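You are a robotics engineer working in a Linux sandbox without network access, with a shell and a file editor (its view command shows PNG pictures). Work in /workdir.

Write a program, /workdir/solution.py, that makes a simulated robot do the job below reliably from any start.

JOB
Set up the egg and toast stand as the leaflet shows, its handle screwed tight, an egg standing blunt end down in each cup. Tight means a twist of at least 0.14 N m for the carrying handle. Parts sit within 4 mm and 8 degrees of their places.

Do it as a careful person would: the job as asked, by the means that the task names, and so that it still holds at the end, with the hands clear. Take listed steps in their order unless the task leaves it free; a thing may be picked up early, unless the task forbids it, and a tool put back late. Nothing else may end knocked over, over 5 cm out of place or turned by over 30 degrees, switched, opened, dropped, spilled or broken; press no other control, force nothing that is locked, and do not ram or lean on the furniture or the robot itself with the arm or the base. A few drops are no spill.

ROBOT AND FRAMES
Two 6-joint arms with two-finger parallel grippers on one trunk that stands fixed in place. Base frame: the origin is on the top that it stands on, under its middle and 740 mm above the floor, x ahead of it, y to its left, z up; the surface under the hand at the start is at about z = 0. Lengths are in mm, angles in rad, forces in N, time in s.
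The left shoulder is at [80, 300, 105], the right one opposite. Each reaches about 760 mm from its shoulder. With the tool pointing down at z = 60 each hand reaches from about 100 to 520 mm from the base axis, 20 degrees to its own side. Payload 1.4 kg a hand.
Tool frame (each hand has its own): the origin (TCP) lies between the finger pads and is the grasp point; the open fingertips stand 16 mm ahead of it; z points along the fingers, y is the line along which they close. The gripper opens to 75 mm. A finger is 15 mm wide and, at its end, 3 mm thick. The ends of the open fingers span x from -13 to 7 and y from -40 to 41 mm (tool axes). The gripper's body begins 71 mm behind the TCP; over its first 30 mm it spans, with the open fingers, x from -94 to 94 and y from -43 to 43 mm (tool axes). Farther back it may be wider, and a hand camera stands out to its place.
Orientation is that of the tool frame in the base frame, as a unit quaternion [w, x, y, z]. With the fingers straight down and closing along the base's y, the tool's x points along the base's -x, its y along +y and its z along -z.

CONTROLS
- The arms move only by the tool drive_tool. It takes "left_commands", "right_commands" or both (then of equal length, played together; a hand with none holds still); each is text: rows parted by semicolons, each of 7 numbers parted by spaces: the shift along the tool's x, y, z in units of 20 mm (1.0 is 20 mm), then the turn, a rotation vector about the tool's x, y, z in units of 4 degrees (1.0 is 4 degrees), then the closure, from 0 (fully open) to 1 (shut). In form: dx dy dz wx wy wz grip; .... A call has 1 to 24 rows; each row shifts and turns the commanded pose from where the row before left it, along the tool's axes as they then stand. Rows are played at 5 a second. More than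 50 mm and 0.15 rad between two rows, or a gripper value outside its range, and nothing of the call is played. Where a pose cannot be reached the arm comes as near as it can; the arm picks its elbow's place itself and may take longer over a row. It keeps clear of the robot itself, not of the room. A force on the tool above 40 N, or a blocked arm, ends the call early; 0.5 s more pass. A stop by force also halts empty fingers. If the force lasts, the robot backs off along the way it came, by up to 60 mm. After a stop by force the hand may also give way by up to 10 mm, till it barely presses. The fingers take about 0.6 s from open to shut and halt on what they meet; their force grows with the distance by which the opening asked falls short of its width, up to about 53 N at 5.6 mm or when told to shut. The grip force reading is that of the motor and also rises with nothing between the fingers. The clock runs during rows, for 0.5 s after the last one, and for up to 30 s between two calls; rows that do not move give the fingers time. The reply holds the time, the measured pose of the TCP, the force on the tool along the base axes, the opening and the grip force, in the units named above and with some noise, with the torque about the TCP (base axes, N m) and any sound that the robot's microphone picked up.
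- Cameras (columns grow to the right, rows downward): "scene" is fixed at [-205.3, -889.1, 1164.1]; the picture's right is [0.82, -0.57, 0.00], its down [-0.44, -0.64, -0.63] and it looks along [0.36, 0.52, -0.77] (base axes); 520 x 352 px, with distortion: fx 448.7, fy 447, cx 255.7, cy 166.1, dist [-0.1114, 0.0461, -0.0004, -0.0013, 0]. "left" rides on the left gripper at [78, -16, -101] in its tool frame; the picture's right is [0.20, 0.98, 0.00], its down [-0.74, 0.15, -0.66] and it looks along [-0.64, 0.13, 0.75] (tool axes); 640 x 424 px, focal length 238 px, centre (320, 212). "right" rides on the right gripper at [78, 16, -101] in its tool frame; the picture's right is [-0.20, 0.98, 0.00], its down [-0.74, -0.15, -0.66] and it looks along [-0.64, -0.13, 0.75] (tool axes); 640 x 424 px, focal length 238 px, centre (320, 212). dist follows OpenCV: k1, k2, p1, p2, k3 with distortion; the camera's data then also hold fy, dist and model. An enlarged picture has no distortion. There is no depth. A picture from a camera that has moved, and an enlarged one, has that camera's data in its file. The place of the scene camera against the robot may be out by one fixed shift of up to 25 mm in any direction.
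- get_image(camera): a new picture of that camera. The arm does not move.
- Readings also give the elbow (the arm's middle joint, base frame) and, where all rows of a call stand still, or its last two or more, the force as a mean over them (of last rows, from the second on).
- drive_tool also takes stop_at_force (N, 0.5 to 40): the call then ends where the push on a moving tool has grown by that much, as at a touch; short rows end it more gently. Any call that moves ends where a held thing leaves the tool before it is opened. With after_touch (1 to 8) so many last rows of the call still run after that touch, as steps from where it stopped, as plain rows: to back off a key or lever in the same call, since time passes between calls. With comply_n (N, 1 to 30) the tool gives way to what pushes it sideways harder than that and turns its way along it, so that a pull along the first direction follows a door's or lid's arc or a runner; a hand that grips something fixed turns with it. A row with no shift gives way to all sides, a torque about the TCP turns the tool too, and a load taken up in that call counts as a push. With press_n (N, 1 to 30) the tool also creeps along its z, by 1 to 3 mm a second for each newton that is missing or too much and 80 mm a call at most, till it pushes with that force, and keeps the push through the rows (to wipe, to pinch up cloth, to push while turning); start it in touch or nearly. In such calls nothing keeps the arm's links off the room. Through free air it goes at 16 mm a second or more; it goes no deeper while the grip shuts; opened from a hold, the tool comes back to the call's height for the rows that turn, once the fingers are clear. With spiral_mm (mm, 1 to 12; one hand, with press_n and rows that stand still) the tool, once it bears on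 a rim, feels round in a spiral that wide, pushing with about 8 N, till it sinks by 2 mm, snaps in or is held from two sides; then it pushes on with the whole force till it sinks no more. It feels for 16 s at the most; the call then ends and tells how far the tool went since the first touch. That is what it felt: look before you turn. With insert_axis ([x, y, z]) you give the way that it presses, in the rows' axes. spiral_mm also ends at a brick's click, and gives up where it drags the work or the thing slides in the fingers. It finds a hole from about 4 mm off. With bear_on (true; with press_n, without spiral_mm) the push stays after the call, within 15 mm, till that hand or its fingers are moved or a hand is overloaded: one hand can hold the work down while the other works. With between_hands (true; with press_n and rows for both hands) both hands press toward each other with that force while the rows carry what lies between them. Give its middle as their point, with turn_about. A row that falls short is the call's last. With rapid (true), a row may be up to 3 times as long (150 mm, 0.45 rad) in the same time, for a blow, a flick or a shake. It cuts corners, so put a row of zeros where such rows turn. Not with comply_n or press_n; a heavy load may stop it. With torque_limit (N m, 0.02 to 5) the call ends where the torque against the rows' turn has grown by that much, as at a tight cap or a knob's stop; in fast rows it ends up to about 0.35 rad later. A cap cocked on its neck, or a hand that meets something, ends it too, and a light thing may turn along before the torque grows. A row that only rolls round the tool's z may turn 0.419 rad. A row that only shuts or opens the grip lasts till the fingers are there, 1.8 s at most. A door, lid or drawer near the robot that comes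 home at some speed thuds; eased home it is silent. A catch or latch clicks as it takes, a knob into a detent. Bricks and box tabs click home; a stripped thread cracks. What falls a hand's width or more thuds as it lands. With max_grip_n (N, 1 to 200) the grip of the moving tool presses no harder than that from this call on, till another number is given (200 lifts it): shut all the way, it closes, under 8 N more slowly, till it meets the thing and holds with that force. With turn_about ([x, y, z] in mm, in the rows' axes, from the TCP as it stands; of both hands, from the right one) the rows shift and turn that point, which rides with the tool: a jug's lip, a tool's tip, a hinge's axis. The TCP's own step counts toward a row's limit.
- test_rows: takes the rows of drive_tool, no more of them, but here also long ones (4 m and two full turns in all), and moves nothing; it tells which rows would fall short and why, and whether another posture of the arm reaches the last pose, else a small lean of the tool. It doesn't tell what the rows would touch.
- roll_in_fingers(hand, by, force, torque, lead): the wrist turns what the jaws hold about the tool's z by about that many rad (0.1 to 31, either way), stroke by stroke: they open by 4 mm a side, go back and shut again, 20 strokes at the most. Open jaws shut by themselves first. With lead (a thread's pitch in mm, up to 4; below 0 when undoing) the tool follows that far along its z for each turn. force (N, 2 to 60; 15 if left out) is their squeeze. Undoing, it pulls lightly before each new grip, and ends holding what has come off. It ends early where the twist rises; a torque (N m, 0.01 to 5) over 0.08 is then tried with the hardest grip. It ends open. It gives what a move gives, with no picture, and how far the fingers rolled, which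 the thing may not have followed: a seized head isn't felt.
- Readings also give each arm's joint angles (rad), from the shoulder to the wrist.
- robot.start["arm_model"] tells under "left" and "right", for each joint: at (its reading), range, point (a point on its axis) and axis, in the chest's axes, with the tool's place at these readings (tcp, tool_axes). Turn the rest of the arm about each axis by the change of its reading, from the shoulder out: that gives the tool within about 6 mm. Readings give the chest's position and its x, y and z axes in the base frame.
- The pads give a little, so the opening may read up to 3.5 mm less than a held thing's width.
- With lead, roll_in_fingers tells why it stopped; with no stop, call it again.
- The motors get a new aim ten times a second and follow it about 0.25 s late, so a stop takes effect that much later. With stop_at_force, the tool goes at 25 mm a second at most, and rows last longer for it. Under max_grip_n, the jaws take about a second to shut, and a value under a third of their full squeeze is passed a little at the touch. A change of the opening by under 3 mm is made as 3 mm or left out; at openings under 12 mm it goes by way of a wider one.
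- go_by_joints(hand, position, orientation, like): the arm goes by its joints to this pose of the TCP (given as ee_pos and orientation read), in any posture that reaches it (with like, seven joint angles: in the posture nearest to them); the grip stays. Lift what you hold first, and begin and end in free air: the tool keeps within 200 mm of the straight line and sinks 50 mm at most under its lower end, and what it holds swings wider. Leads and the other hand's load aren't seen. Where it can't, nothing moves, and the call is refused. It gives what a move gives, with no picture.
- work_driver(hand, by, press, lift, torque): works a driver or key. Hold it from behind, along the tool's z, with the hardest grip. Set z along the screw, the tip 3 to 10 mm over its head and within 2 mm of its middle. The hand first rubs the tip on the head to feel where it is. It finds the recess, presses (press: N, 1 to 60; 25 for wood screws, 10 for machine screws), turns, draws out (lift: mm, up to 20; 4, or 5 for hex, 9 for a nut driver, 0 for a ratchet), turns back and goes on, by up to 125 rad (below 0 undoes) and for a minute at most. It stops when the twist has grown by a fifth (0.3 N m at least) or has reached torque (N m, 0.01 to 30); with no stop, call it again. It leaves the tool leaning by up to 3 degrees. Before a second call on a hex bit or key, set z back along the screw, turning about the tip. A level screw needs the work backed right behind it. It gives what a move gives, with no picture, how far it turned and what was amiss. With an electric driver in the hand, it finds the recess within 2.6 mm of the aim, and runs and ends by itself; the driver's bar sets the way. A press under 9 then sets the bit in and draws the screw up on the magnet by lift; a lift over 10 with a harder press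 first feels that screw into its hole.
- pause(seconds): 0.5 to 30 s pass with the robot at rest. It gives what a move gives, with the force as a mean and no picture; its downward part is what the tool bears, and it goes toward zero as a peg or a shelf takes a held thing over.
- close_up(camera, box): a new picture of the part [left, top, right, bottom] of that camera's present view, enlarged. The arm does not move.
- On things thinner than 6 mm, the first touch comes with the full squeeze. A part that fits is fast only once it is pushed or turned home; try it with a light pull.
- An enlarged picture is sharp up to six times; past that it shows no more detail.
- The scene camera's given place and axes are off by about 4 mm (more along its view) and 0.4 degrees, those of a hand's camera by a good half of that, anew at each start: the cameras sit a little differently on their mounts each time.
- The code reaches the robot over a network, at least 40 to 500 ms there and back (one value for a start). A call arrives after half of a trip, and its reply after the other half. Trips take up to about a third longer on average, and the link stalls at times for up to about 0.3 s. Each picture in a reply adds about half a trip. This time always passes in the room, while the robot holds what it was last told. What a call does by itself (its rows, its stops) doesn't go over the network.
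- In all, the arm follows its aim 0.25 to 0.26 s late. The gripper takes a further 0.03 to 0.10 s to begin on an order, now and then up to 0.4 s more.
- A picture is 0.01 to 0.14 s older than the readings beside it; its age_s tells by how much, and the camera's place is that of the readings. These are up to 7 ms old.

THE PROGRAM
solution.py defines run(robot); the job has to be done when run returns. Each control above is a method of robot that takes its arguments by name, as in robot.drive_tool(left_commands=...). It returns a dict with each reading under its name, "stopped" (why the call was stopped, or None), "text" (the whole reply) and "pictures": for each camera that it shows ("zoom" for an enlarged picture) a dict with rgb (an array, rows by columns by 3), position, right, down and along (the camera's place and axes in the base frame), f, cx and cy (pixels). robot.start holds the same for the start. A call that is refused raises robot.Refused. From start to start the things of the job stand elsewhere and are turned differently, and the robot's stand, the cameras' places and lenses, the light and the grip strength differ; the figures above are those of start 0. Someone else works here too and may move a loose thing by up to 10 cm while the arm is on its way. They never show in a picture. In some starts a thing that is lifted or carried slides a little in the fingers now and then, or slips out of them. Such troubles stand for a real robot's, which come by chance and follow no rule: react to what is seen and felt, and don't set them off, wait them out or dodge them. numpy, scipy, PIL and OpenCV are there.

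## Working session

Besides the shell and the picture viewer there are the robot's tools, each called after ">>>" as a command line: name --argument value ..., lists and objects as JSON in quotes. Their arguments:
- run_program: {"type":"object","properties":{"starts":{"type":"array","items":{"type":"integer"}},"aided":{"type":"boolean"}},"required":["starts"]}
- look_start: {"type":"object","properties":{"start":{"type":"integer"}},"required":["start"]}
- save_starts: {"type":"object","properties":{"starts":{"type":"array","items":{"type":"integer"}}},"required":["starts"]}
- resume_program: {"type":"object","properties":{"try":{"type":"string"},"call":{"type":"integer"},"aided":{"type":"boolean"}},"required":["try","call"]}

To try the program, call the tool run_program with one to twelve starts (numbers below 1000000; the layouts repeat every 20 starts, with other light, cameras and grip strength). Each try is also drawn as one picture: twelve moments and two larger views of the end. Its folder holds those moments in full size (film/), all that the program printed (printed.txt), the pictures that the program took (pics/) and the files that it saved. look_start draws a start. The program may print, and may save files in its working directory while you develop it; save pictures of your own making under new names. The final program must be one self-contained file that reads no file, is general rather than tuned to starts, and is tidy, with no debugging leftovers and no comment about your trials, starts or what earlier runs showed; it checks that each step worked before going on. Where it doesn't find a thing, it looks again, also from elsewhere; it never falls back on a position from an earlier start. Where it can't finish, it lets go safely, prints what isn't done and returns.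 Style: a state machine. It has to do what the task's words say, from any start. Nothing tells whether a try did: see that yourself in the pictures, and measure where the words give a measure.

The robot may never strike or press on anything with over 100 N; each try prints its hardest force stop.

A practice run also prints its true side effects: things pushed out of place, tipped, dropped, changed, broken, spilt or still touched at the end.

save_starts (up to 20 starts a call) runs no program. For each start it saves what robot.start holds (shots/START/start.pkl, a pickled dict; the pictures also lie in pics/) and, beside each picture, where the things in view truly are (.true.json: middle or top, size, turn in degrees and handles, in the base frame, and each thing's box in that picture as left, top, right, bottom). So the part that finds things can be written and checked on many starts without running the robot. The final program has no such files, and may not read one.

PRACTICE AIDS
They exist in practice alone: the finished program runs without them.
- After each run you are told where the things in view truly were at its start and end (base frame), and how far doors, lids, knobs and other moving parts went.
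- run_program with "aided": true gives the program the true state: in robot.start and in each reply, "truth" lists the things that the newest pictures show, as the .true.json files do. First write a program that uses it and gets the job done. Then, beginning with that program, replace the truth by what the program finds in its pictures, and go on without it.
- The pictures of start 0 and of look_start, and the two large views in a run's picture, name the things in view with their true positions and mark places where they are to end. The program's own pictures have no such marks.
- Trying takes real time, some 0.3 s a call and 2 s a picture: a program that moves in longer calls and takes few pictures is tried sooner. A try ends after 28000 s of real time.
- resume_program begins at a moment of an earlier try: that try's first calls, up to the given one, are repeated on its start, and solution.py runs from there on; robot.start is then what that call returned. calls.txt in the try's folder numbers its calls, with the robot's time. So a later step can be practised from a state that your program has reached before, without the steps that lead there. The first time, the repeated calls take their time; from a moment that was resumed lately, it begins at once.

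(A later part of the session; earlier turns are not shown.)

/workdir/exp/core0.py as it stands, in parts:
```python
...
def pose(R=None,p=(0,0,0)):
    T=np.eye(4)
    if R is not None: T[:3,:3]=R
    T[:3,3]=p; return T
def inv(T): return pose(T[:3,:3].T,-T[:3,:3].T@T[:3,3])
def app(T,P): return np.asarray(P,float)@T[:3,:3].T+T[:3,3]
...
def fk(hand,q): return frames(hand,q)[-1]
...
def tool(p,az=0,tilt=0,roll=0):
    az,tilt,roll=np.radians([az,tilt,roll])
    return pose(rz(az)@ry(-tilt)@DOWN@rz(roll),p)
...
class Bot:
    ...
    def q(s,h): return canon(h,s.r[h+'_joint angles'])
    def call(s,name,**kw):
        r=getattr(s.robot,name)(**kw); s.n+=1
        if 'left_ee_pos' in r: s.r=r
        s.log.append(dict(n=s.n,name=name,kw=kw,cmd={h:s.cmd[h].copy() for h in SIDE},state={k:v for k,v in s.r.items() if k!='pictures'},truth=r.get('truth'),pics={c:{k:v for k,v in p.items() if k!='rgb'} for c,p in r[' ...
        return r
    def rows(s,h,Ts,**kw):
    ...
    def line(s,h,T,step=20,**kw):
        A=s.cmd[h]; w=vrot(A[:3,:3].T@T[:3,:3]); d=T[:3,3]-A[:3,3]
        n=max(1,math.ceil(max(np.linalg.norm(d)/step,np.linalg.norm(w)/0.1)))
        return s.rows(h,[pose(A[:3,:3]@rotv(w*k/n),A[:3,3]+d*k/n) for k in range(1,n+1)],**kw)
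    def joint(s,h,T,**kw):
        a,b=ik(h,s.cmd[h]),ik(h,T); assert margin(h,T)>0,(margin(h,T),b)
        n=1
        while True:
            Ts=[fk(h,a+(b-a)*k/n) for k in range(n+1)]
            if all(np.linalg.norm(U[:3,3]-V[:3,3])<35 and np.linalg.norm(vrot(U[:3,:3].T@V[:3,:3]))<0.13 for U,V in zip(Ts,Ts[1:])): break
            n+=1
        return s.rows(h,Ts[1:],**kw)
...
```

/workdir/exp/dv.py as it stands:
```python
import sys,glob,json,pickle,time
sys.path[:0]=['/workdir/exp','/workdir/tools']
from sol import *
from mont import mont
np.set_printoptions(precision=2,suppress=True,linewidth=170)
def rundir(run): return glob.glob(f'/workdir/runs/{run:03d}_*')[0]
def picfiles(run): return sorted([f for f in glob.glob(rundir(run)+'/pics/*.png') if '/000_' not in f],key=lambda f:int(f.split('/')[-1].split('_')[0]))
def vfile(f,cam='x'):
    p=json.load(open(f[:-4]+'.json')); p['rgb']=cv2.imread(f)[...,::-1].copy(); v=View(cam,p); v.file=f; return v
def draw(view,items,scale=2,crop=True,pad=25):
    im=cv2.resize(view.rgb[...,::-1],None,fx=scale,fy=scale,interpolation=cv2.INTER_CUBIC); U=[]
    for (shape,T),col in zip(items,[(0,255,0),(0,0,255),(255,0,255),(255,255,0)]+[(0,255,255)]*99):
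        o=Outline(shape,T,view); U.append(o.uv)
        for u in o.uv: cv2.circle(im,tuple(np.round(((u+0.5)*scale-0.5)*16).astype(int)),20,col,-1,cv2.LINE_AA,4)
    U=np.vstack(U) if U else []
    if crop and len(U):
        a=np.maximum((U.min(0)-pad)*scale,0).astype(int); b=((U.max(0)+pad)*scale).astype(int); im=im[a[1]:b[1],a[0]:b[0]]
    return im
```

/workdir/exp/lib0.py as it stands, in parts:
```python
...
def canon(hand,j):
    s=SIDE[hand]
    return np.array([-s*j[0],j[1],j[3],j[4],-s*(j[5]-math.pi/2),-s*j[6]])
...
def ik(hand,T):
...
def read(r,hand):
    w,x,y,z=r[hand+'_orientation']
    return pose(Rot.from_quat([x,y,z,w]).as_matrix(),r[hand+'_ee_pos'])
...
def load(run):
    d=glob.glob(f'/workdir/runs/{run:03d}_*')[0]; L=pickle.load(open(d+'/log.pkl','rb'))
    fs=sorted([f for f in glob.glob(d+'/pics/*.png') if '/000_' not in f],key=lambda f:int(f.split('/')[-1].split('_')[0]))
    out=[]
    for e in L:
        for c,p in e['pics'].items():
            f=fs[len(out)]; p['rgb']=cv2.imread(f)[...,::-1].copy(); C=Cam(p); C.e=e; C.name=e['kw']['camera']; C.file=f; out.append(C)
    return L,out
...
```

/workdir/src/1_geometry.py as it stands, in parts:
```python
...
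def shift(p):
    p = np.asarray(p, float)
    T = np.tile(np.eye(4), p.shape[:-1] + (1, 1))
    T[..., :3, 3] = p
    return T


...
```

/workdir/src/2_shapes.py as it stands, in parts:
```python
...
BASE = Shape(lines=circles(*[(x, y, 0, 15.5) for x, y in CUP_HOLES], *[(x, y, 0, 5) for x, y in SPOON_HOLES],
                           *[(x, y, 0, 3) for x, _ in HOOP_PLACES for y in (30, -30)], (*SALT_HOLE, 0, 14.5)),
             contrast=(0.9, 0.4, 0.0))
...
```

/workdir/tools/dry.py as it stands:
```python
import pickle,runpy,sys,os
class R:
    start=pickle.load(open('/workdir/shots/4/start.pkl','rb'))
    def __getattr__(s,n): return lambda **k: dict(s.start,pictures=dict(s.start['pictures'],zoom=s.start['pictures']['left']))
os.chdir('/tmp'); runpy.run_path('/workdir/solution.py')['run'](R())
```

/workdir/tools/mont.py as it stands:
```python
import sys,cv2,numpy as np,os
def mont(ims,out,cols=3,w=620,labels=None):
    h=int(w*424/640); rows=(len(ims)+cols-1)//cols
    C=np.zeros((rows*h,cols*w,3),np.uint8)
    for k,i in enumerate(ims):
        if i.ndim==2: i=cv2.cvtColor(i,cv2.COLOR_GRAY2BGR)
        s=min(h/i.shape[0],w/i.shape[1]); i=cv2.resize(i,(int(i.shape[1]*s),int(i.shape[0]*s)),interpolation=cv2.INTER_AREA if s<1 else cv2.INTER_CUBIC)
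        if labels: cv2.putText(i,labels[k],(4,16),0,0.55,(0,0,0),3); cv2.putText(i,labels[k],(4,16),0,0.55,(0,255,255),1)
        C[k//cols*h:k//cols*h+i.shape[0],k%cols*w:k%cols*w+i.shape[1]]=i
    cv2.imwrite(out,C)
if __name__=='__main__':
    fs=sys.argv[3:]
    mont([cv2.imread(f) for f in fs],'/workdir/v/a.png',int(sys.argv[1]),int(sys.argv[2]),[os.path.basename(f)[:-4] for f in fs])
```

View /workdir/v/a.png

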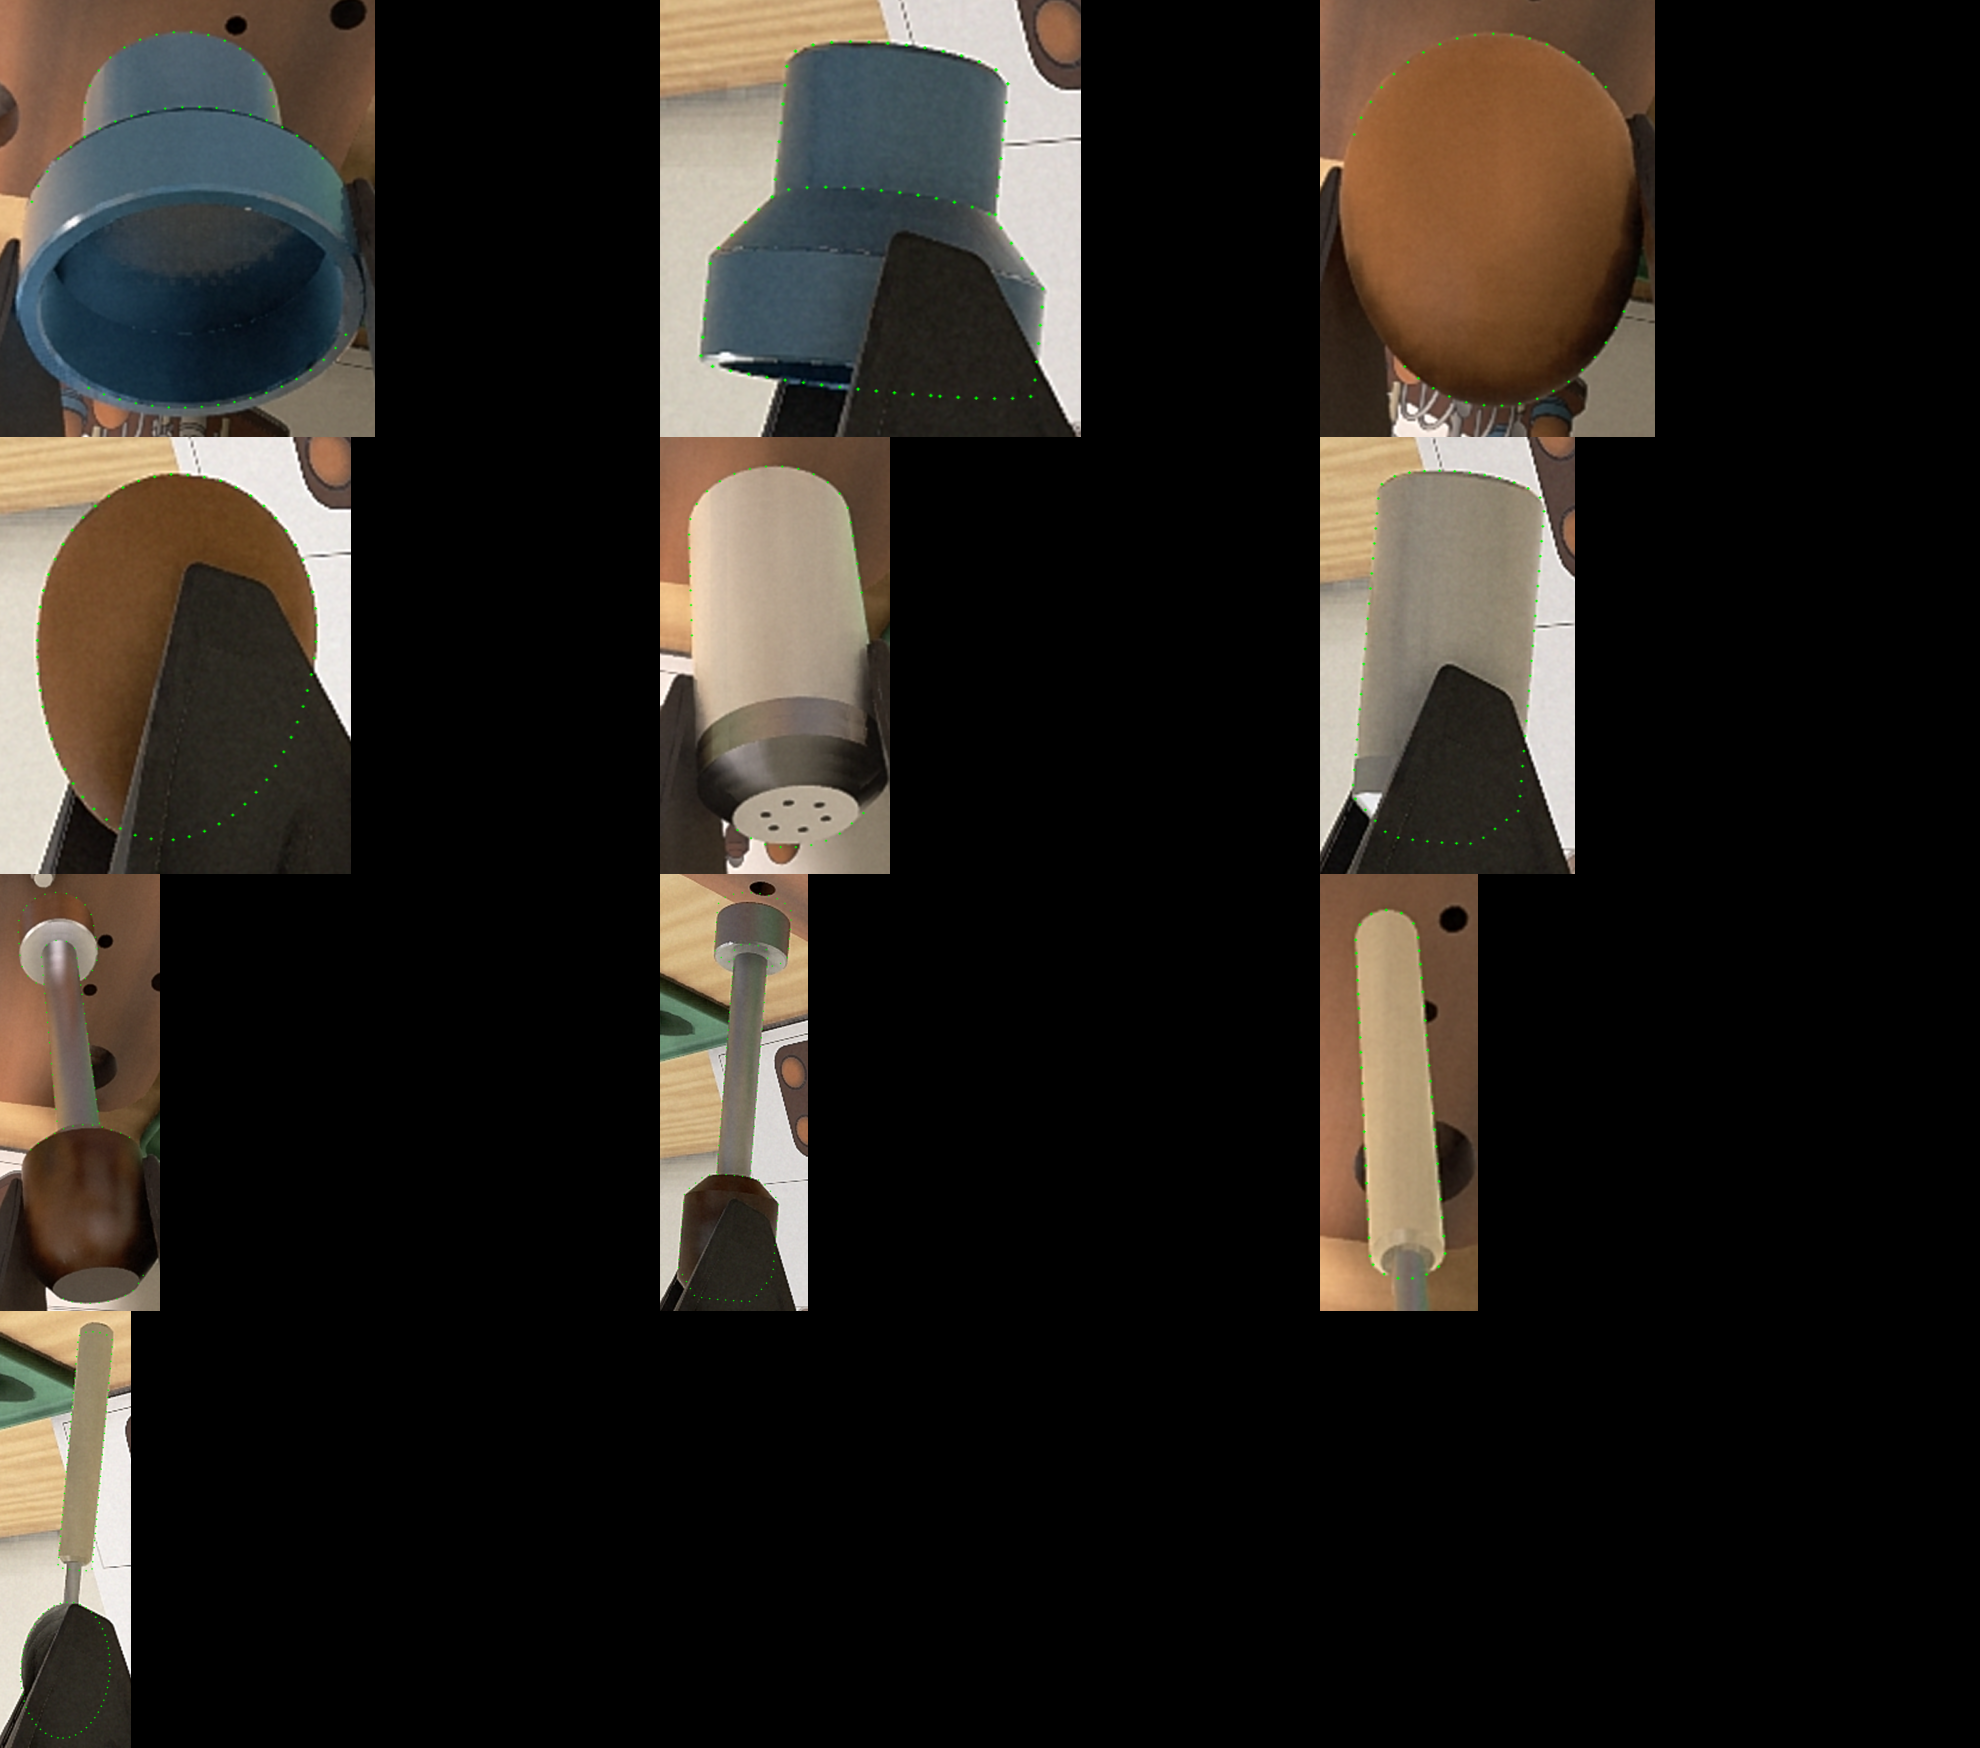

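```bash
cd /workdir && cat exp/e3.py && python3 -c "
import sys; sys.path.insert(0,'exp')
from lib0 import *
import pickle
L=pickle.load(open('runs/007_start4/log.pkl','rb'))
for l in L[:48]:
    s=l['state']; h='right'; q=canon(h,s[h+'_joint angles']); c=ik(h,l['cmd'][h]); q2=ik(h,read(s,h))
    print(l['n'],len(l['kw'].get('right_commands','').split(';')),(1000*(q2-c)).round(1),(read(s,h)[:3,3]-l['cmd'][h][:3,3]).round(1),s[h+'_force'],s[h+'_torque'])
print(L[3]['state']['right_orientation'],L[3]['state']['right_ee_pos'],L[3]['state']['right_joint angles'])
"
```

```text
def main(b):
    out=open('out.txt','w')
    b.joint('right',tool([290,-400,170],-20,10))
    b.joint('left',tool([400,250,220],-20,30))
    for h,T in (('right',tool([330,-150,120],30,15)),('left',tool([420,780,160],53,46))):
        if h=='left': T=tool([330,-230,130],-63,46); b.joint('right',tool([200,-550,200],-60,30)); b.joint(h,tool([320,-200,220],-63,46))
        b.joint(h,T); q=ik(h,T); tip=app(inv(T),T[:3,3]-[0,0,80])
        def rep(tag): 
            U=b.T(h); print(h,tag,(app(U,tip)-app(T,tip)).round(1),(1000*(ik(h,U)-q)).round(1),file=out)
        for k in range(4):
            s=np.array([1,-1,-1,1,1,1])*0.04
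            b.rows(h,[fk(h,q+s*a) for a in (1,1,0.6,0.3,0.1,0)]); rep('same')
        b.rows(h,[T]); rep('wait')
        for k in range(3):
            b.rows(h,[fk(h,q+s*a) for a in (1,1,0.7,0.5,0.4,0.3,0.2,0.15,0.1,0.05,0)]); rep('slow')
        rng=np.random.default_rng(1)
        for k in range(4):
            b.rows(h,[fk(h,q+rng.normal(size=6)*0.02)]*2+[fk(h,q+np.array([.6,1,-1,1,1,1])*a*(-1)**i) for i,a in enumerate(np.linspace(0.03,0.006,12))]+[T]); rep('dither')
        for k in range(3):
            b.rows(h,[fk(h,q+rng.normal(size=6)*0.02)]*2+[fk(h,q+np.array([.6,1,-1,1,1,1])*a*(-1)**i) for i,a in enumerate(np.linspace(0.022,0.012,8))]+[T]); rep('dither2')
        for k in range(6):
            U=T.copy(); U[0,3]+=0.5*k; p=ik(h,U)
            b.rows(h,[fk(h,p+np.array([.6,1,-1,1,1,1])*a*(-1)**i) for i,a in enumerate(np.linspace(0.024,0.010,8))]+[U]); rep('step%.1f'%(k/2))
1 3 [-1.8 11.6  5.4 -4.1  4.7 -0.2] [ 0.1 -1.4 -4. ] [-0.9, 0.2, -3.4] [-0.04, -0.04, 0.04]
2 1 [ 0.2 11.3  6.4 -5.2  6.8 -0.7] [ 0.2 -1.3 -4.2] [-1.3, -0.5, -1.0] [-0.05, -0.05, 0.04]
3 9 [ -5.3 -12.4   1.6   2.5  -9.9  -3.1] [-1.  -0.7  3.1] [-2.0, -0.6, 0.3] [0.03, 0.01, 0.0]
4 6 [  7.4 -13.7  -3.8   3.9  13.2   6.4] [-0.4  0.2  4.9] [0.4, 0.6, 1.2] [-0.05, 0.01, -0.06]
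5 6 [  3.5 -12.8  -0.5   2.1   5.4   3.6] [-0.7  0.   3.8] [-0.5, 0.1, 2.5] [-0.03, 0.08, 0.03]
6 6 [  6.7  -4.7 -10.7   9.    9.1   6.3] [-0.1  0.9  4.1] [0.8, 0.3, 1.4] [-0.08, 0.03, -0.03]
7 6 [  7.3  -8.3 -13.9  14.4  11.7   6.6] [-0.5  0.4  5.9] [0.2, 0.4, 0.7] [-0.06, 0.02, -0.04]
8 1 [  7.   -8.5 -13.7  14.4  11.6   6.3] [-0.5  0.3  5.9] [-0.7, -0.4, 0.3] [-0.08, 0.02, -0.02]
9 11 [  6.5 -10.1  -5.3   3.7  12.7   7.5] [0.1 0.3 4.3] [-1.8, -0.9, 1.6] [-0.04, 0.03, -0.01]
10 11 [  1.8 -11.2  -8.2   8.7   6.9   1.7] [-0.  -0.6  5.3] [0.7, 2.0, 2.0] [-0.06, 0.02, -0.05]
11 11 [  2.9  -6.1 -10.8   9.9   6.5   4.8] [0.1 0.1 4.5] [0.6, 1.7, 1.8] [-0.08, 0.06, -0.05]
12 15 [-1.7  6.2 -5.3  3.1 -1.7 -0.1] [ 0.7  0.1 -0.4] [-1.4, -0.7, -1.3] [0.01, -0.02, 0.03]
13 15 [1.8 2.6 0.5 1.4 0.9 1.1] [-0.6  0.2 -0.9] [1.3, 0.4, 1.1] [-0.06, -0.02, 0.01]
14 15 [ 0.1  5.1 -1.7 -0.8  0.9 -0.7] [ 0.7  0.2 -1. ] [-1.8, -1.0, -1.9] [0.03, -0.03, -0.03]
15 15 [ 1.9  6.8 -2.1 -0.8 -1.   1.4] [ 0.3  1.1 -1.4] [-1.3, -0.3, -0.9] [0.02, 0.02, -0.02]
16 11 [-0.3  9.  -8.7  3.3 -3.7 -2.4] [ 1.1  1.1 -0.3] [3.0, 2.3, 1.9] [-0.03, 0.02, 0.05]
17 11 [ 2.   6.4 -5.9 -2.8 -1.5  1.6] [ 1.5  1.9 -0.2] [-0.3, 0.2, 0.6] [0.01, -0.03, 0.03]
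18 11 [ 2.9  6.6 -3.  -5.   2.9  3.8] [ 1.5  1.5 -1. ] [0.0, -0.6, -0.4] [-0.01, 0.02, -0.03]
19 9 [ 1.8  8.5 -5.4  0.9 -1.   1.4] [ 0.7  1.3 -1. ] [1.9, 1.1, 0.4] [0.0, 0.01, 0.04]
20 9 [-0.   6.1 -6.8  4.3 -3.7 -2.1] [0.4 0.8 0. ] [-0.5, -1.4, 0.2] [0.05, -0.02, 0.05]
21 9 [ 2.   5.1 -3.7  2.7 -1.   1.5] [-0.1  0.9 -0.5] [1.6, 0.3, 0.1] [-0.02, 0.04, 0.0]
22 9 [-0.2  9.6 -8.1  0.5 -0.8  1.3] [ 1.7  1.1 -0.6] [2.2, 1.3, 0.5] [-0.02, 0.02, -0.02]
23 9 [ 1.   7.1 -5.8  0.3 -2.7  0.8] [ 0.9  1.4 -0.5] [-0.2, 0.3, 0.5] [0.01, 0.0, -0.01]
24 9 [ 0.1  6.7 -5.5  3.3  0.7  1.4] [ 0.6  0.3 -0.5] [-1.5, -0.7, -0.6] [0.03, -0.02, 0.04]
25 15 [11.   3.6 12.6 -8.8 18.9 11.9] [ 0.6  0.  -4.3] [1.1, 0.0, -0.8] [-0.03, 0.06, -0.04]
26 1 [10.1  3.4 13.1 -9.2 18.5 11.1] [ 0.4 -0.1 -4.4] [1.5, 0.1, -1.4] [0.0, 0.03, -0.07]
27 1 [10.1  3.4 13.1 -9.2 18.5 11.1] [ 0.4 -0.1 -4.4] [1.7, 0.1, -1.0] [-0.05, 0.0, -0.05]
28 1 [10.1  3.4 13.1 -9.2 18.5 11.1] [ 0.4 -0.1 -4.4] [1.4, -0.5, -1.3] [-0.03, 0.03, -0.06]
29 1 [10.1  3.4 13.1 -9.2 18.5 11.1] [ 0.4 -0.1 -4.4] [0.4, -0.7, -0.6] [-0.04, 0.02, -0.04]
30 1 [10.1  3.4 13.1 -9.2 18.5 11.1] [ 0.4 -0.1 -4.4] [1.8, -0.6, -0.1] [-0.04, 0.03, -0.07]
31 1 [10.1  3.4 13.1 -9.2 18.5 11.1] [ 0.4 -0.1 -4.4] [1.5, 0.0, -1.3] [-0.03, 0.01, -0.05]
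32 1 [10.1  3.4 13.1 -9.2 18.5 11.1] [ 0.4 -0.1 -4.4] [0.6, 0.0, -0.2] [-0.01, 0.0, -0.07]
33 1 [10.1  3.4 13.1 -9.2 18.5 11.1] [ 0.4 -0.1 -4.4] [0.6, 0.6, -0.7] [-0.06, 0.02, -0.03]
34 1 [10.1  3.4 13.1 -9.2 18.5 11.1] [ 0.4 -0.1 -4.4] [0.8, -0.6, -0.4] [-0.04, 0.02, -0.02]
35 1 [10.1  3.4 13.1 -9.2 18.5 11.1] [ 0.4 -0.1 -4.4] [0.5, 0.1, -0.8] [-0.03, -0.02, -0.04]
36 1 [10.1  3.4 13.1 -9.2 18.5 11.1] [ 0.4 -0.1 -4.4] [1.2, -0.4, -0.8] [-0.03, 0.0, -0.05]
37 1 [10.1  3.4 13.1 -9.2 18.5 11.1] [ 0.4 -0.1 -4.4] [0.8, 0.1, -0.5] [-0.01, 0.01, -0.06]
38 1 [10.1  3.4 13.1 -9.2 18.5 11.1] [ 0.4 -0.1 -4.4] [1.1, -0.8, -0.9] [-0.04, -0.04, -0.02]
39 1 [10.1  3.4 13.1 -9.2 18.5 11.1] [ 0.4 -0.1 -4.4] [1.4, -0.3, -1.0] [-0.03, 0.0, -0.04]
40 1 [10.1  3.4 13.1 -9.2 18.5 11.1] [ 0.4 -0.1 -4.4] [-0.1, -0.5, 0.3] [-0.04, 0.03, -0.06]
41 1 [10.1  3.4 13.1 -9.2 18.5 11.1] [ 0.4 -0.1 -4.4] [0.9, -0.4, 0.3] [-0.04, 0.04, -0.06]
42 1 [10.1  3.4 13.1 -9.2 18.5 11.1] [ 0.4 -0.1 -4.4] [1.1, -0.1, -2.0] [-0.03, 0.0, -0.07]
43 1 [10.1  3.4 13.1 -9.2 18.5 11.1] [ 0.4 -0.1 -4.4] [1.1, 0.1, 0.0] [-0.04, 0.06, -0.03]
44 1 [10.1  3.4 13.1 -9.2 18.5 11.1] [ 0.4 -0.1 -4.4] [1.6, -0.8, -0.6] [-0.07, 0.03, -0.04]
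45 1 [10.1  3.4 13.1 -9.2 18.5 11.1] [ 0.4 -0.1 -4.4] [1.0, -0.6, -0.6] [0.0, 0.01, -0.06]
46 1 [10.1  3.4 13.1 -9.2 18.5 11.1] [ 0.4 -0.1 -4.4] [1.3, 0.7, -1.2] [-0.05, -0.01, -0.06]
47 1 [10.1  3.4 13.1 -9.2 18.5 11.1] [ 0.4 -0.1 -4.4] [0.9, 0.1, -1.1] [-0.06, 0.0, -0.05]
48 1 [10.1  3.4 13.1 -9.2 18.5 11.1] [ 0.4 -0.1 -4.4] [1.9, -0.9, -1.0] [-0.01, 0.02, -0.03]
[0.134, -0.256, 0.957, 0.03] [329.6, -149.8, 124.9] [0.513, 0.051, 0.0, 1.763, 1.052, 1.58, -0.01]
```

```bash
cd /workdir && cat > exp/e5.py <<'E'
def main(b):
    out=open('out.txt','w')
    h='right'
    b.joint('right',tool([290,-400,170],-20,10))
    T=tool([300,-150,120],30,15); b.grip[h]=1
    b.joint(h,T); q=ik(h,T); tip=app(inv(T),T[:3,3]-[0,0,80])
    def rep(tag):
        U=b.T(h); print(tag,'t%.1f'%b.r['time'],(U[:3,3]-T[:3,3]).round(1),(1000*(b.q(h)-q)).round(0),'c',(1000*(ik(h,b.cmd[h])-q)).round(0),b.r[h+'_force'],file=out)
    s=np.array([1,-1,1,1,1,1])*0.001
    b.rows(h,[fk(h,q+s*a) for a in (-40,-40,-25,-12,-4,0)]); rep('pre')
    for k in range(1,16): b.rows(h,[fk(h,q+s*k)]); rep('up')
    for k in range(1,20): b.rows(h,[fk(h,q+s*(15-2*k))]); rep('dn')
    for k in range(4): b.rows(h,[b.cmd[h]]); rep('stay')
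    def edges():
        for g in (1,-1): b.rows(h,[fk(h,q+g*s*a) for a in (-40,-40,-25,-12,-4,0)]); rep('edge%d'%g)
    edges(); edges()
    x,y,z,w=Rot.from_matrix(T[:3,:3]).as_quat()
    r=b.call('go_by_joints',hand=h,position=T[:3,3].tolist(),orientation=[w,x,y,z]); rep('gbj'); print([l for l in r['text'].split('\n') if not l.startswith(('left_','right_','chest'))])
    b.cmd[h]=T; edges(); edges()
    b.line(h,pose(None,[0,0,-60])@T); rep('low')
    b.line(h,pose(None,[0,0,-120])@T,step=3,stop_at_force=6); rep('touch')
    b.cmd[h]=b.T(h); b.rows(h,[b.cmd[h]]*3); rep('stay')
    b.line(h,T); edges()
    b.line(h,pose(None,[0,0,-80])@T); rep('low')
    b.rows(h,[b.cmd[h]]*12,press_n=6); rep('press')
    b.cmd[h]=b.T(h); b.rows(h,[b.cmd[h]]*3); rep('stay')
    b.line(h,T); edges()
    b.line(h,pose(None,[0,0,-80])@T); rep('low')
    b.rows(h,[b.cmd[h]]*5,press_n=6,spiral_mm=3,insert_axis=(-T[2,:3]).tolist()); rep('spiral')
    b.cmd[h]=b.T(h); b.rows(h,[b.cmd[h]]*3); rep('stay')
    b.line(h,T); edges()
    out.close()
E
cat exp/core0.py exp/e5.py > solution.py; python3 tools/dry.py | tail -3
```

```text
['time: 0.0']
```

>>> run_program --starts '[4]'

```text
start 4: the program ran to its end; ended at 105 s after 68 calls; force stops 0; side effects: none; picture: runs/009_start4/film.png
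truly, at the start (base frame, mm): cruet base middle [338.0, -147.0, 17.0], turned 5.0 degrees; toast hoop middle [440.0, 200.0, 47.0], turned -93.0 degrees; egg cup middle [273.0, -397.0, 25.0], turned -90.0 degrees; boiled egg middle [463.0, -400.0, 31.0], turned -90.0 degrees; egg spoon middle [267.0, 204.0, 57.0], turned -93.0 degrees; toast hoop middle [438.0, 155.0, 47.0], turned -93.0 degrees; egg cup middle [273.0, -480.0, 25.0], turned -90.0 degrees; boiled egg middle [385.0, -400.0, 31.0], turned -90.0 degrees; egg spoon middle [264.0, 144.0, 57.0], turned -93.0 degrees; toast hoop middle [436.0, 110.0, 47.0], turned -93.0 degrees; boiled egg middle [463.0, -480.0, 31.0], turned -90.0 degrees; egg spoon middle [261.0, 84.0, 57.0], turned -93.0 degrees; toast hoop middle [433.0, 65.0, 47.0], turned -93.0 degrees; egg cup middle [357.0, -567.0, 25.0], turned -90.0 degrees; boiled egg middle [385.0, -480.0, 31.0], turned -90.0 degrees; egg spoon middle [258.0, 24.0, 57.0], turned -93.0 degrees
truly, at the end (base frame, mm): cruet base middle [283.0, -125.0, 17.0], turned 4.0 degrees; toast hoop middle [440.0, 200.0, 47.0], turned -93.0 degrees; egg cup middle [273.0, -397.0, 25.0], turned -90.0 degrees; boiled egg middle [463.0, -400.0, 31.0], turned -90.0 degrees; egg spoon middle [267.0, 204.0, 57.0], turned -93.0 degrees; toast hoop middle [438.0, 155.0, 47.0], turned -93.0 degrees; egg cup middle [273.0, -480.0, 25.0], turned -90.0 degrees; boiled egg middle [385.0, -400.0, 31.0], turned -90.0 degrees; egg spoon middle [264.0, 144.0, 57.0], turned -93.0 degrees; toast hoop middle [436.0, 110.0, 47.0], turned -93.0 degrees; boiled egg middle [463.0, -480.0, 31.0], turned -90.0 degrees; egg spoon middle [261.0, 84.0, 57.0], turned -93.0 degrees; toast hoop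 middle [433.0, 65.0, 47.0], turned -93.0 degrees; egg cup middle [357.0, -567.0, 25.0], turned -90.0 degrees; boiled egg middle [385.0, -480.0, 31.0], turned -90.0 degrees; egg spoon middle [258.0, 24.0, 57.0], turned -93.0 degrees
['time: 48.7']
  ! 52 stopped in row 12 (right hand): the force on the tool changed by as much as was asked; the commanded pose now lies on the row's line, as far along as the tool got ["stopped in row 12 (right hand): the force on the tool changed by as much as was asked; the commanded pose now lies on the row's line, as far along as the tool got"]
  ! 64 None ['the right tool went since the first touch: [0.3, 0.1, 0.0]']
```

```bash
cd /workdir && cat runs/009*/out.txt | sed 's/  */ /g; s/\. / /g'
```

```text
pre t5.5 [ 3.7 3.6 -0.7] [ 0 11 -7 -13 -7 -3.] c [ 0 0 0 0 -0 -0.] [2.2, 0.7, -0.3]
up t6.4 [ 3.4 3.4 -0.6] [ 0 10 -7 -11 -7 -3.] c [ 1 -1 1 1 1 1.] [2.2, 0.9, -0.2]
up t7.3 [ 1.9 2.5 -1.3] [ 0 6 0 -13 -9 -3.] c [ 2 -2 2 2 2 2.] [1.8, 1.1, 0.4]
up t8.2 [ 1.7 2.7 -1.3] [ 0 6 0 -11 -7 -1.] c [ 3 -3 3 3 3 3.] [2.5, 0.4, 0.7]
up t9.2 [ 1.3 2.2 -0.8] [ 0 3 2 -13 -7 -1.] c [ 4 -4 4 4 4 4.] [2.6, 1.5, 1.1]
up t10.1 [ 1.2 2.2 -0.5] [ 0 1 2 -11 -9 -1.] c [ 5 -5 5 5 5 5.] [3.3, 0.0, 1.1]
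up t10.9 [-0.1 1.5 -0.8] [ 3 3 2 -6 -2 4.] c [ 6 -6 6 6 6 6.] [0.6, 0.4, -0.3]
up t11.8 [-0.2 1.7 -0.8] [ 3 3 2 -6 -2 4.] c [ 7 -7 7 7 7 7.] [2.1, -0.5, -0.4]
up t12.8 [-1 1.4 -1.1] [ 5 3 2 -3 0 4.] c [ 8 -8 8 8 8 8.] [0.6, 0.9, 0.1]
up t13.8 [-1 1.4 -1.1] [ 5 1 2 -3 -2 4.] c [ 9 -9 9 9 9 9.] [0.9, -1.0, 0.5]
up t14.7 [-1.5 1.3 -0.8] [ 5 -1 3 -3 -2 4.] c [ 10 -10 10 10 10 10.] [1.9, 0.1, 0.4]
up t15.6 [-1.5 1.3 -0.8] [ 5 -1 3 -3 -2 4.] c [ 11 -11 11 11 11 11.] [1.4, 0.9, 0.8]
up t16.5 [-2.5 0.6 0 ] [ 5 -8 8 -3 -2 4.] c [ 12 -12 12 12 12 12.] [2.1, 1.1, 1.2]
up t17.4 [-3.8 0.1 -0.3] [ 8 -6 7 4 1 4.] c [ 13 -13 13 13 13 13.] [-0.2, -0.8, 0.2]
up t18.3 [-4.1 0.5 -0.2] [10 -8 8 4 1 4.] c [ 14 -14 14 14 14 14.] [1.3, 0.2, 0.0]
up t19.3 [-4.1 0.6 -0.2] [10 -8 8 4 5 10.] c [ 15 -15 15 15 15 15.] [1.2, 0.4, -1.1]
dn t20.2 [-4.1 0.6 -0.2] [10 -8 8 4 5 10.] c [ 13 -13 13 13 13 13.] [1.1, 0.1, 1.4]
dn t21.1 [-3.9 0.4 -0.2] [10 -6 7 4 5 10.] c [ 11 -11 11 11 11 11.] [1.4, 0.3, 0.1]
dn t22.0 [-3.9 0.4 -0.2] [10 -6 7 4 5 10.] c [ 9 -9 9 9 9 9.] [0.9, 0.7, -0.2]
dn t22.9 [-3.4 -0.3 -0.3] [ 5 -6 7 4 1 6.] c [ 7 -7 7 7 7 7.] [0.3, 0.9, -0.6]
dn t23.8 [-3 -0.7 -0.2] [ 5 -6 7 4 1 4.] c [ 5 -5 5 5 5 5.] [-0.2, 0.6, -0.4]
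dn t24.6 [-2.9 -0.9 -0.1] [ 3 -6 7 4 1 4.] c [ 3 -3 3 3 3 3.] [-1.3, 0.7, -0.4]
dn t25.6 [-2.7 -0.8 0 ] [ 3 -6 5 4 3 4.] c [ 1 -1 1 1 1 1.] [-3.1, -0.1, 0.0]
dn t26.5 [-2.7 -1 0.1] [ 1 -6 5 4 1 6.] c [-1 1 -1 -1 -1 -1.] [-1.0, 0.0, -0.6]
dn t27.4 [-1.9 -1.7 -0.1] [ 0 -4 5 4 1 3.] c [-3 3 -3 -3 -3 -3.] [-1.1, -0.6, -0.4]
dn t28.4 [-1.1 -1.1 -0.1] [-2 -1 2 4 1 3.] c [-5 5 -5 -5 -5 -5.] [-1.8, 0.3, -1.0]
dn t29.3 [-0.6 -0.8 -0.3] [-2 3 0 4 1 3.] c [-7 7 -7 -7 -7 -7.] [-2.1, -0.2, -0.7]
dn t30.3 [ 1.3 -1.7 -0.3] [-6 3 0 -1 0 -8.] c [-9 9 -9 -9 -9 -9.] [-0.6, 0.1, -1.9]
dn t31.2 [ 1.3 -1.7 -0.3] [-6 3 0 -1 0 -8.] c [-11 11 -11 -11 -11 -11.] [-2.3, -0.2, -0.9]
dn t32.1 [ 2.5 -1.8 0 ] [-11 3 -2 -4 -6 -8.] c [-13 13 -13 -13 -13 -13.] [-2.3, -0.8, 0.5]
dn t33.0 [ 2.5 -1.8 0 ] [-11 3 -2 -4 -4 -8.] c [-15 15 -15 -15 -15 -15.] [-2.6, -0.9, -1.2]
dn t33.9 [ 4 -1.1 -0.5] [-13 11 -9 -3 -4 -8.] c [-17 17 -17 -17 -17 -17.] [-2.1, -0.4, -0.4]
dn t34.7 [ 5.8 -0.3 0.7] [-16 13 -14 -4 -11 -13.] c [-19 19 -19 -19 -19 -19.] [-0.6, 1.8, 0.2]
dn t35.6 [ 6.8 -0.7 0.7] [-18 15 -16 -6 -11 -17.] c [-21 21 -21 -21 -21 -21.] [-3.1, -1.3, -1.7]
dn t36.5 [ 7.9 -0.1 0.5] [-18 20 -19 -6 -11 -17.] c [-23 23 -23 -23 -23 -23.] [-3.3, -1.3, -0.8]
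stay t37.5 [ 7.9 -0.1 0.5] [-18 20 -19 -6 -11 -17.] c [-23 23 -23 -23 -23 -23.] [-2.5, -1.4, -0.7]
stay t38.4 [ 7.9 -0.1 0.5] [-18 20 -19 -6 -11 -17.] c [-23 23 -23 -23 -23 -23.] [-2.2, -0.6, -0.8]
stay t39.3 [ 7.9 -0.1 0.5] [-18 20 -19 -6 -11 -17.] c [-23 23 -23 -23 -23 -23.] [-2.0, -1.0, -1.3]
stay t40.2 [ 7.9 -0.1 0.5] [-18 20 -19 -6 -11 -17.] c [-23 23 -23 -23 -23 -23.] [-1.7, -0.5, -1.2]
edge1 t42.1 [4 2.5 0.2] [ -6 10 -9 -10 -11 -4.] c [ 0 0 0 0 -0 -0.] [2.6, 0.8, 1.4]
edge-1 t44.0 [-5 -3.1 -1.2] [ 5 -4 8 13 12 11.] c [ 0 0 0 0 -0 -0.] [-2.5, -0.1, -1.4]
edge1 t45.9 [3.4 1.7 0.2] [-4 8 -7 -8 -7 -6.] c [ 0 0 0 0 -0 -0.] [1.2, 1.0, 0.7]
edge-1 t47.8 [-4.7 -4 -1.1] [ 3 -6 10 13 13 8.] c [ 0 0 0 0 -0 -0.] [-1.8, -0.5, -1.2]
gbj t48.7 [-4.7 -3.8 -1.1] [ 0 -6 10 13 7 3.] c [ 0 0 0 0 -0 -0.] [-4.1, -0.9, -2.3]
edge1 t50.6 [ 3.6 3.3 -0.8] [ -2 10 -5 -15 -9 -3.] c [ 0 0 0 0 -0 -0.] [1.3, -0.9, -0.8]
edge-1 t52.5 [-4.1 -2.7 -1.1] [ 6 -6 8 10 13 8.] c [ 0 0 0 0 -0 -0.] [-1.4, -0.2, -0.6]
edge1 t54.4 [ 3.4 2 -0.9] [ -4 11 -7 -10 -7 -4.] c [ 0 0 0 0 -0 -0.] [4.3, 1.4, 1.7]
edge-1 t56.3 [-4.2 -3.9 -1.8] [ 3 -6 12 11 12 6.] c [ 0 0 0 0 -0 -0.] [-2.0, -0.7, -0.8]
low t57.8 [ 0.6 -0.5 -55.6] [ 5 25 199 -228 13 8.] c [ 0 33 209 -241 0 0.] [-0.5, 1.1, 1.2]
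touch t60.9 [ -1.3 -2.1 -81 ] [ 1 55 274 -324 13 6.] c [ 0 124 370 -495 0 0.] [-0.7, 0.3, 0.0]
stay t62.2 [ -1.5 -1.7 -81 ] [ 3 55 274 -324 10 1.] c [ 4 53 275 -324 14 7.] [-0.7, 0.1, 0.0]
edge1 t65.8 [ 6 4 -0.6] [-13 15 -11 -18 -27 -15.] c [ 0 0 0 0 -0 -0.] [1.7, 1.0, 0.7]
edge-1 t67.7 [-3.3 -2 -1.5] [-4 -4 10 4 -7 -6.] c [ 0 0 0 0 -0 -0.] [-3.5, -1.5, -2.8]
low t69.4 [ 1.7 1.4 -75.8] [ -4 50 258 -318 -7 -6.] c [ 0 56 268 -324 0 0.] [-1.2, 0.4, 1.6]
press t72.5 [ 2.7 1.8 -81.8] [ -4 62 270 -343 -7 -6.] c [ 0 56 268 -324 0 0.] [-2.3, -0.4, 8.0]
stay t73.9 [ 2.7 1.8 -81.8] [ -4 62 270 -343 -7 -6.] c [ -3 62 271 -343 -7 -7.] [-1.2, 0.9, 8.3]
edge1 t77.5 [ 5.6 2.8 -8.6] [-11 20 15 -43 -18 -11.] c [ 0 0 0 0 -0 -0.] [2.9, 1.9, 1.1]
edge-1 t79.5 [ -5 -3.1 -10.9] [ 1 4 38 -17 5 6.] c [ 0 0 0 0 -0 -0.] [-2.2, -0.6, -1.5]
low t81.1 [ 1.9 0.4 -81.7] [ 0 65 265 -331 5 1.] c [ 0 56 268 -324 0 0.] [-1.5, -0.4, 10.9]
spiral t98.0 [ 2.3 0.4 -81.8] [ -6 53 281 -350 -4 3.] c [ 0 56 268 -324 0 0.] [-2.2, 0.2, 8.2]
stay t99.4 [ 2.3 0.4 -81.8] [ -6 53 281 -350 -4 3.] c [ -6 51 282 -351 -4 2.] [-1.8, 0.1, 7.2]
edge1 t103.0 [ 3.3 0.9 -12.5] [-11 32 17 -30 -18 -18.] c [ 0 0 0 0 -0 -0.] [4.5, 0.6, 1.0]
edge-1 t104.9 [ -3.6 -4.5 -12.2] [ -4 15 31 -10 3 -10.] c [ 0 0 0 0 -0 -0.] [-0.6, -0.2, 0.5]
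```

View /workdir/runs/009_start4/film.png

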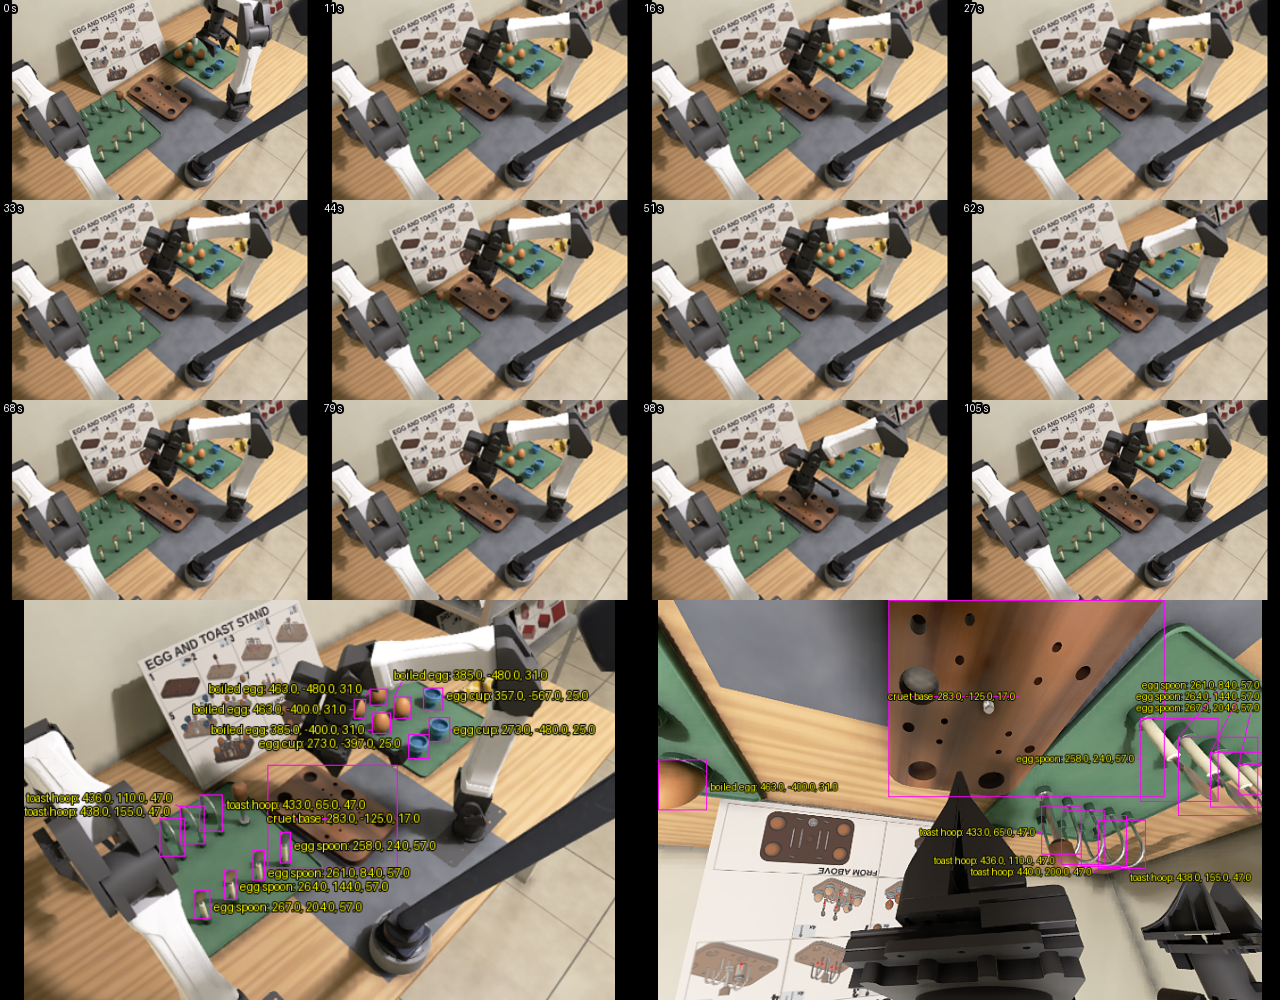

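```bash
cd /workdir
python3 - <<'E'
import sys; sys.path.insert(0,'exp')
from dv import *
def read(r,h):
    w,x,y,z=r[h+'_orientation']; T=shift(r[h+'_ee_pos']); T[:3,:3]=Rotation.from_quat([x,y,z,w]).as_matrix(); return T
for s in range(20):
    st=pickle.load(open(f'shots/{s}/start.pkl','rb')); th={}
    for c in ('scene','left','right'):
        d=json.load(open(f'shots/{s}/pics/000_{c}.true.json'))
        d=d if isinstance(d,list) else d.get('things',d)
        for t in d: th[(t['name'],tuple(t.get('centre',t.get('middle',[0,0]))[:2]))]=t
    g=lambda n:[(int(k[1][0]),int(k[1][1])) for k in th if k[0]==n]
    B=[t for k,t in th.items() if k[0]=='cruet base']; H=[t for k,t in th.items() if k[0]=='toast hoop']
    print(s,'B',g('cruet base'),[int(b['yaw']) for b in B],'R',np.mean(g('toast hoop'),0).round(0),int(H[0]['yaw']+90),'C',g('egg cup'),'E',g('boiled egg'),'S',g('salt pot'),'cam',np.round(st['pictures']['scene']['position'],-1).astype(int),'L',np.round(st['left_ee_pos'][:2]).astype(int),'R',np.round(st['right_ee_pos'][:2]).astype(int))
E
```

```text
0 B [(367, -199)] [175] R [434. 144.] -2 C [(267, -386), (265, -468), (228, -562), (323, -549)] E [(457, -394), (379, -392), (455, -474), (377, -472)] S [] cam [-210 -890 1160] L [393 294] R [ 274 -461]
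1 B [(264, -287)] [176] R [386.  30.] 0 C [(223, -497), (223, -580), (53, -645), (303, -649)] E [(413, -500), (335, -500), (413, -580), (335, -580)] S [] cam [  20  -60 1110] L [399 295] R [ 188 -530]
2 B [(298, -197)] [-164] R [358. 146.] -2 C [(193, -391), (198, -474), (211, -588), (276, -549)] E [(383, -384), (305, -388), (388, -464), (310, -468)] S [] cam [ -440 -1280  1260] L [399 294] R [ 398 -295]
3 B [(311, -292)] [16] R [443.  42.] 0 C [(293, -463), (273, -580), (357, -667)] E [(463, -500), (385, -500), (463, -580), (385, -580)] S [] cam [  30   40 1100] L [391 295] R [ 207 -519]
4 B [(338, -147)] [5] R [437. 132.] -3 C [(273, -397), (273, -480), (357, -567)] E [(463, -400), (385, -400), (463, -480), (385, -480)] S [] cam [-170  370  830] L [398 296] R [ 282 -453]
5 B [(389, -189)] [-66] R [443. 142.] 0 C [(273, -397), (273, -480), (162, -481), (357, -567)] E [(463, -400), (385, -400), (463, -480), (385, -480)] S [] cam [-60 300 950] L [399 294] R [ 271 -462]
6 B [(341, -132)] [-128] R [443. 192.] 0 C [(273, -347), (273, -430), (246, -496), (357, -517)] E [(443, -314), (385, -350), (463, -430), (385, -430)] S [] cam [ -610 -1020  1240] L [399 295] R [ 395 -294]
7 B [(350, -270)] [-6] R [434. 114.] -1 C [(263, -441), (267, -547), (236, -647), (353, -608)] E [(453, -437), (375, -440), (456, -517), (378, -520)] S [] cam [ -700 -1250  1070] L [398 294] R [ 236 -498]
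8 B [(356, -228)] [-9] R [443. 142.] 0 C [(273, -397), (273, -480), (175, -461), (357, -567)] E [(463, -400), (385, -400), (463, -480), (385, -480)] S [] cam [ -270 -1110  1470] L [393 295] R [ 265 -470]
9 B [(279, -283)] [-92] R [305.  40.] 3 C [(173, -497), (173, -580), (-43, -547), (284, -673)] E [(362, -464), (285, -500), (363, -580), (285, -580)] S [] cam [-310 -880 1250] L [397 294] R [ 399 -294]
10 B [(303, -200)] [-163] R [438. 136.] 1 C [(247, -385), (245, -468), (219, -572), (342, -548)] E [(437, -392), (359, -390), (435, -472), (357, -470)] S [] cam [ -520 -1010  1390] L [397 295] R [ 265 -469]
11 B [(303, -223)] [-3] R [348. 104.] 0 C [(198, -428), (198, -511), (189, -628), (282, -599)] E [(388, -432), (310, -432), (388, -512), (310, -512)] S [] cam [-220  340  860] L [399 294] R [ 246 -492]
12 B [(361, -252)] [177] R [431.  78.] -2 C [(257, -448), (259, -531), (267, -647), (345, -617)] E [(447, -447), (369, -449), (449, -527), (371, -529)] S [] cam [-80 330 880] L [398 294] R [ 168 -536]
13 B [(332, -233)] [-14] R [419. 100.] -4 C [(265, -445), (265, -528), (257, -651), (383, -600)] E [(455, -447), (377, -447), (455, -527), (377, -527)] S [] cam [  0 310 940] L [395 295] R [ 188 -527]
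14 B [(297, -233)] [-105] R [362.  98.] -2 C [(223, -447), (223, -530), (307, -617)] E [(413, -450), (335, -450), (413, -530), (335, -530)] S [] cam [  20    0 1090] L [396 295] R [ 178 -531]
15 B [(312, -170)] [-155] R [443. 142.] 0 C [(273, -397), (273, -480), (169, -447), (357, -567)] E [(463, -400), (385, -400), (463, -480), (385, -480)] S [] cam [ -480 -1130  1340] L [398 295] R [ 277 -458]
16 B [(303, -161)] [0] R [407. 122.] -3 C [(262, -355), (265, -438), (231, -556), (351, -523)] E [(452, -353), (374, -355), (454, -433), (376, -435)] S [] cam [-400 -840  980] L [391 294] R [ 398 -294]
17 B [(391, -194)] [-85] R [426. 136.] -8 C [(287, -365), (273, -480), (292, -604), (357, -567)] E [(463, -400), (385, -400), (463, -480), (385, -480)] S [] cam [-190  380  770] L [398 295] R [ 222 -507]
18 B [(313, -188)] [-12] R [417. 126.] -8 C [(262, -378), (257, -461), (225, -527), (366, -546)] E [(451, -392), (374, -388), (447, -472), (369, -467)] S [] cam [ -360 -1140  1410] L [399 294] R [ 275 -456]
19 B [(339, -179)] [109] R [393. 142.] 0 C [(223, -397), (231, -512), (183, -589), (307, -567)] E [(413, -400), (335, -400), (413, -480), (335, -480)] S [] cam [ -570 -1060  1380] L [399 294] R [ 398 -295]
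```

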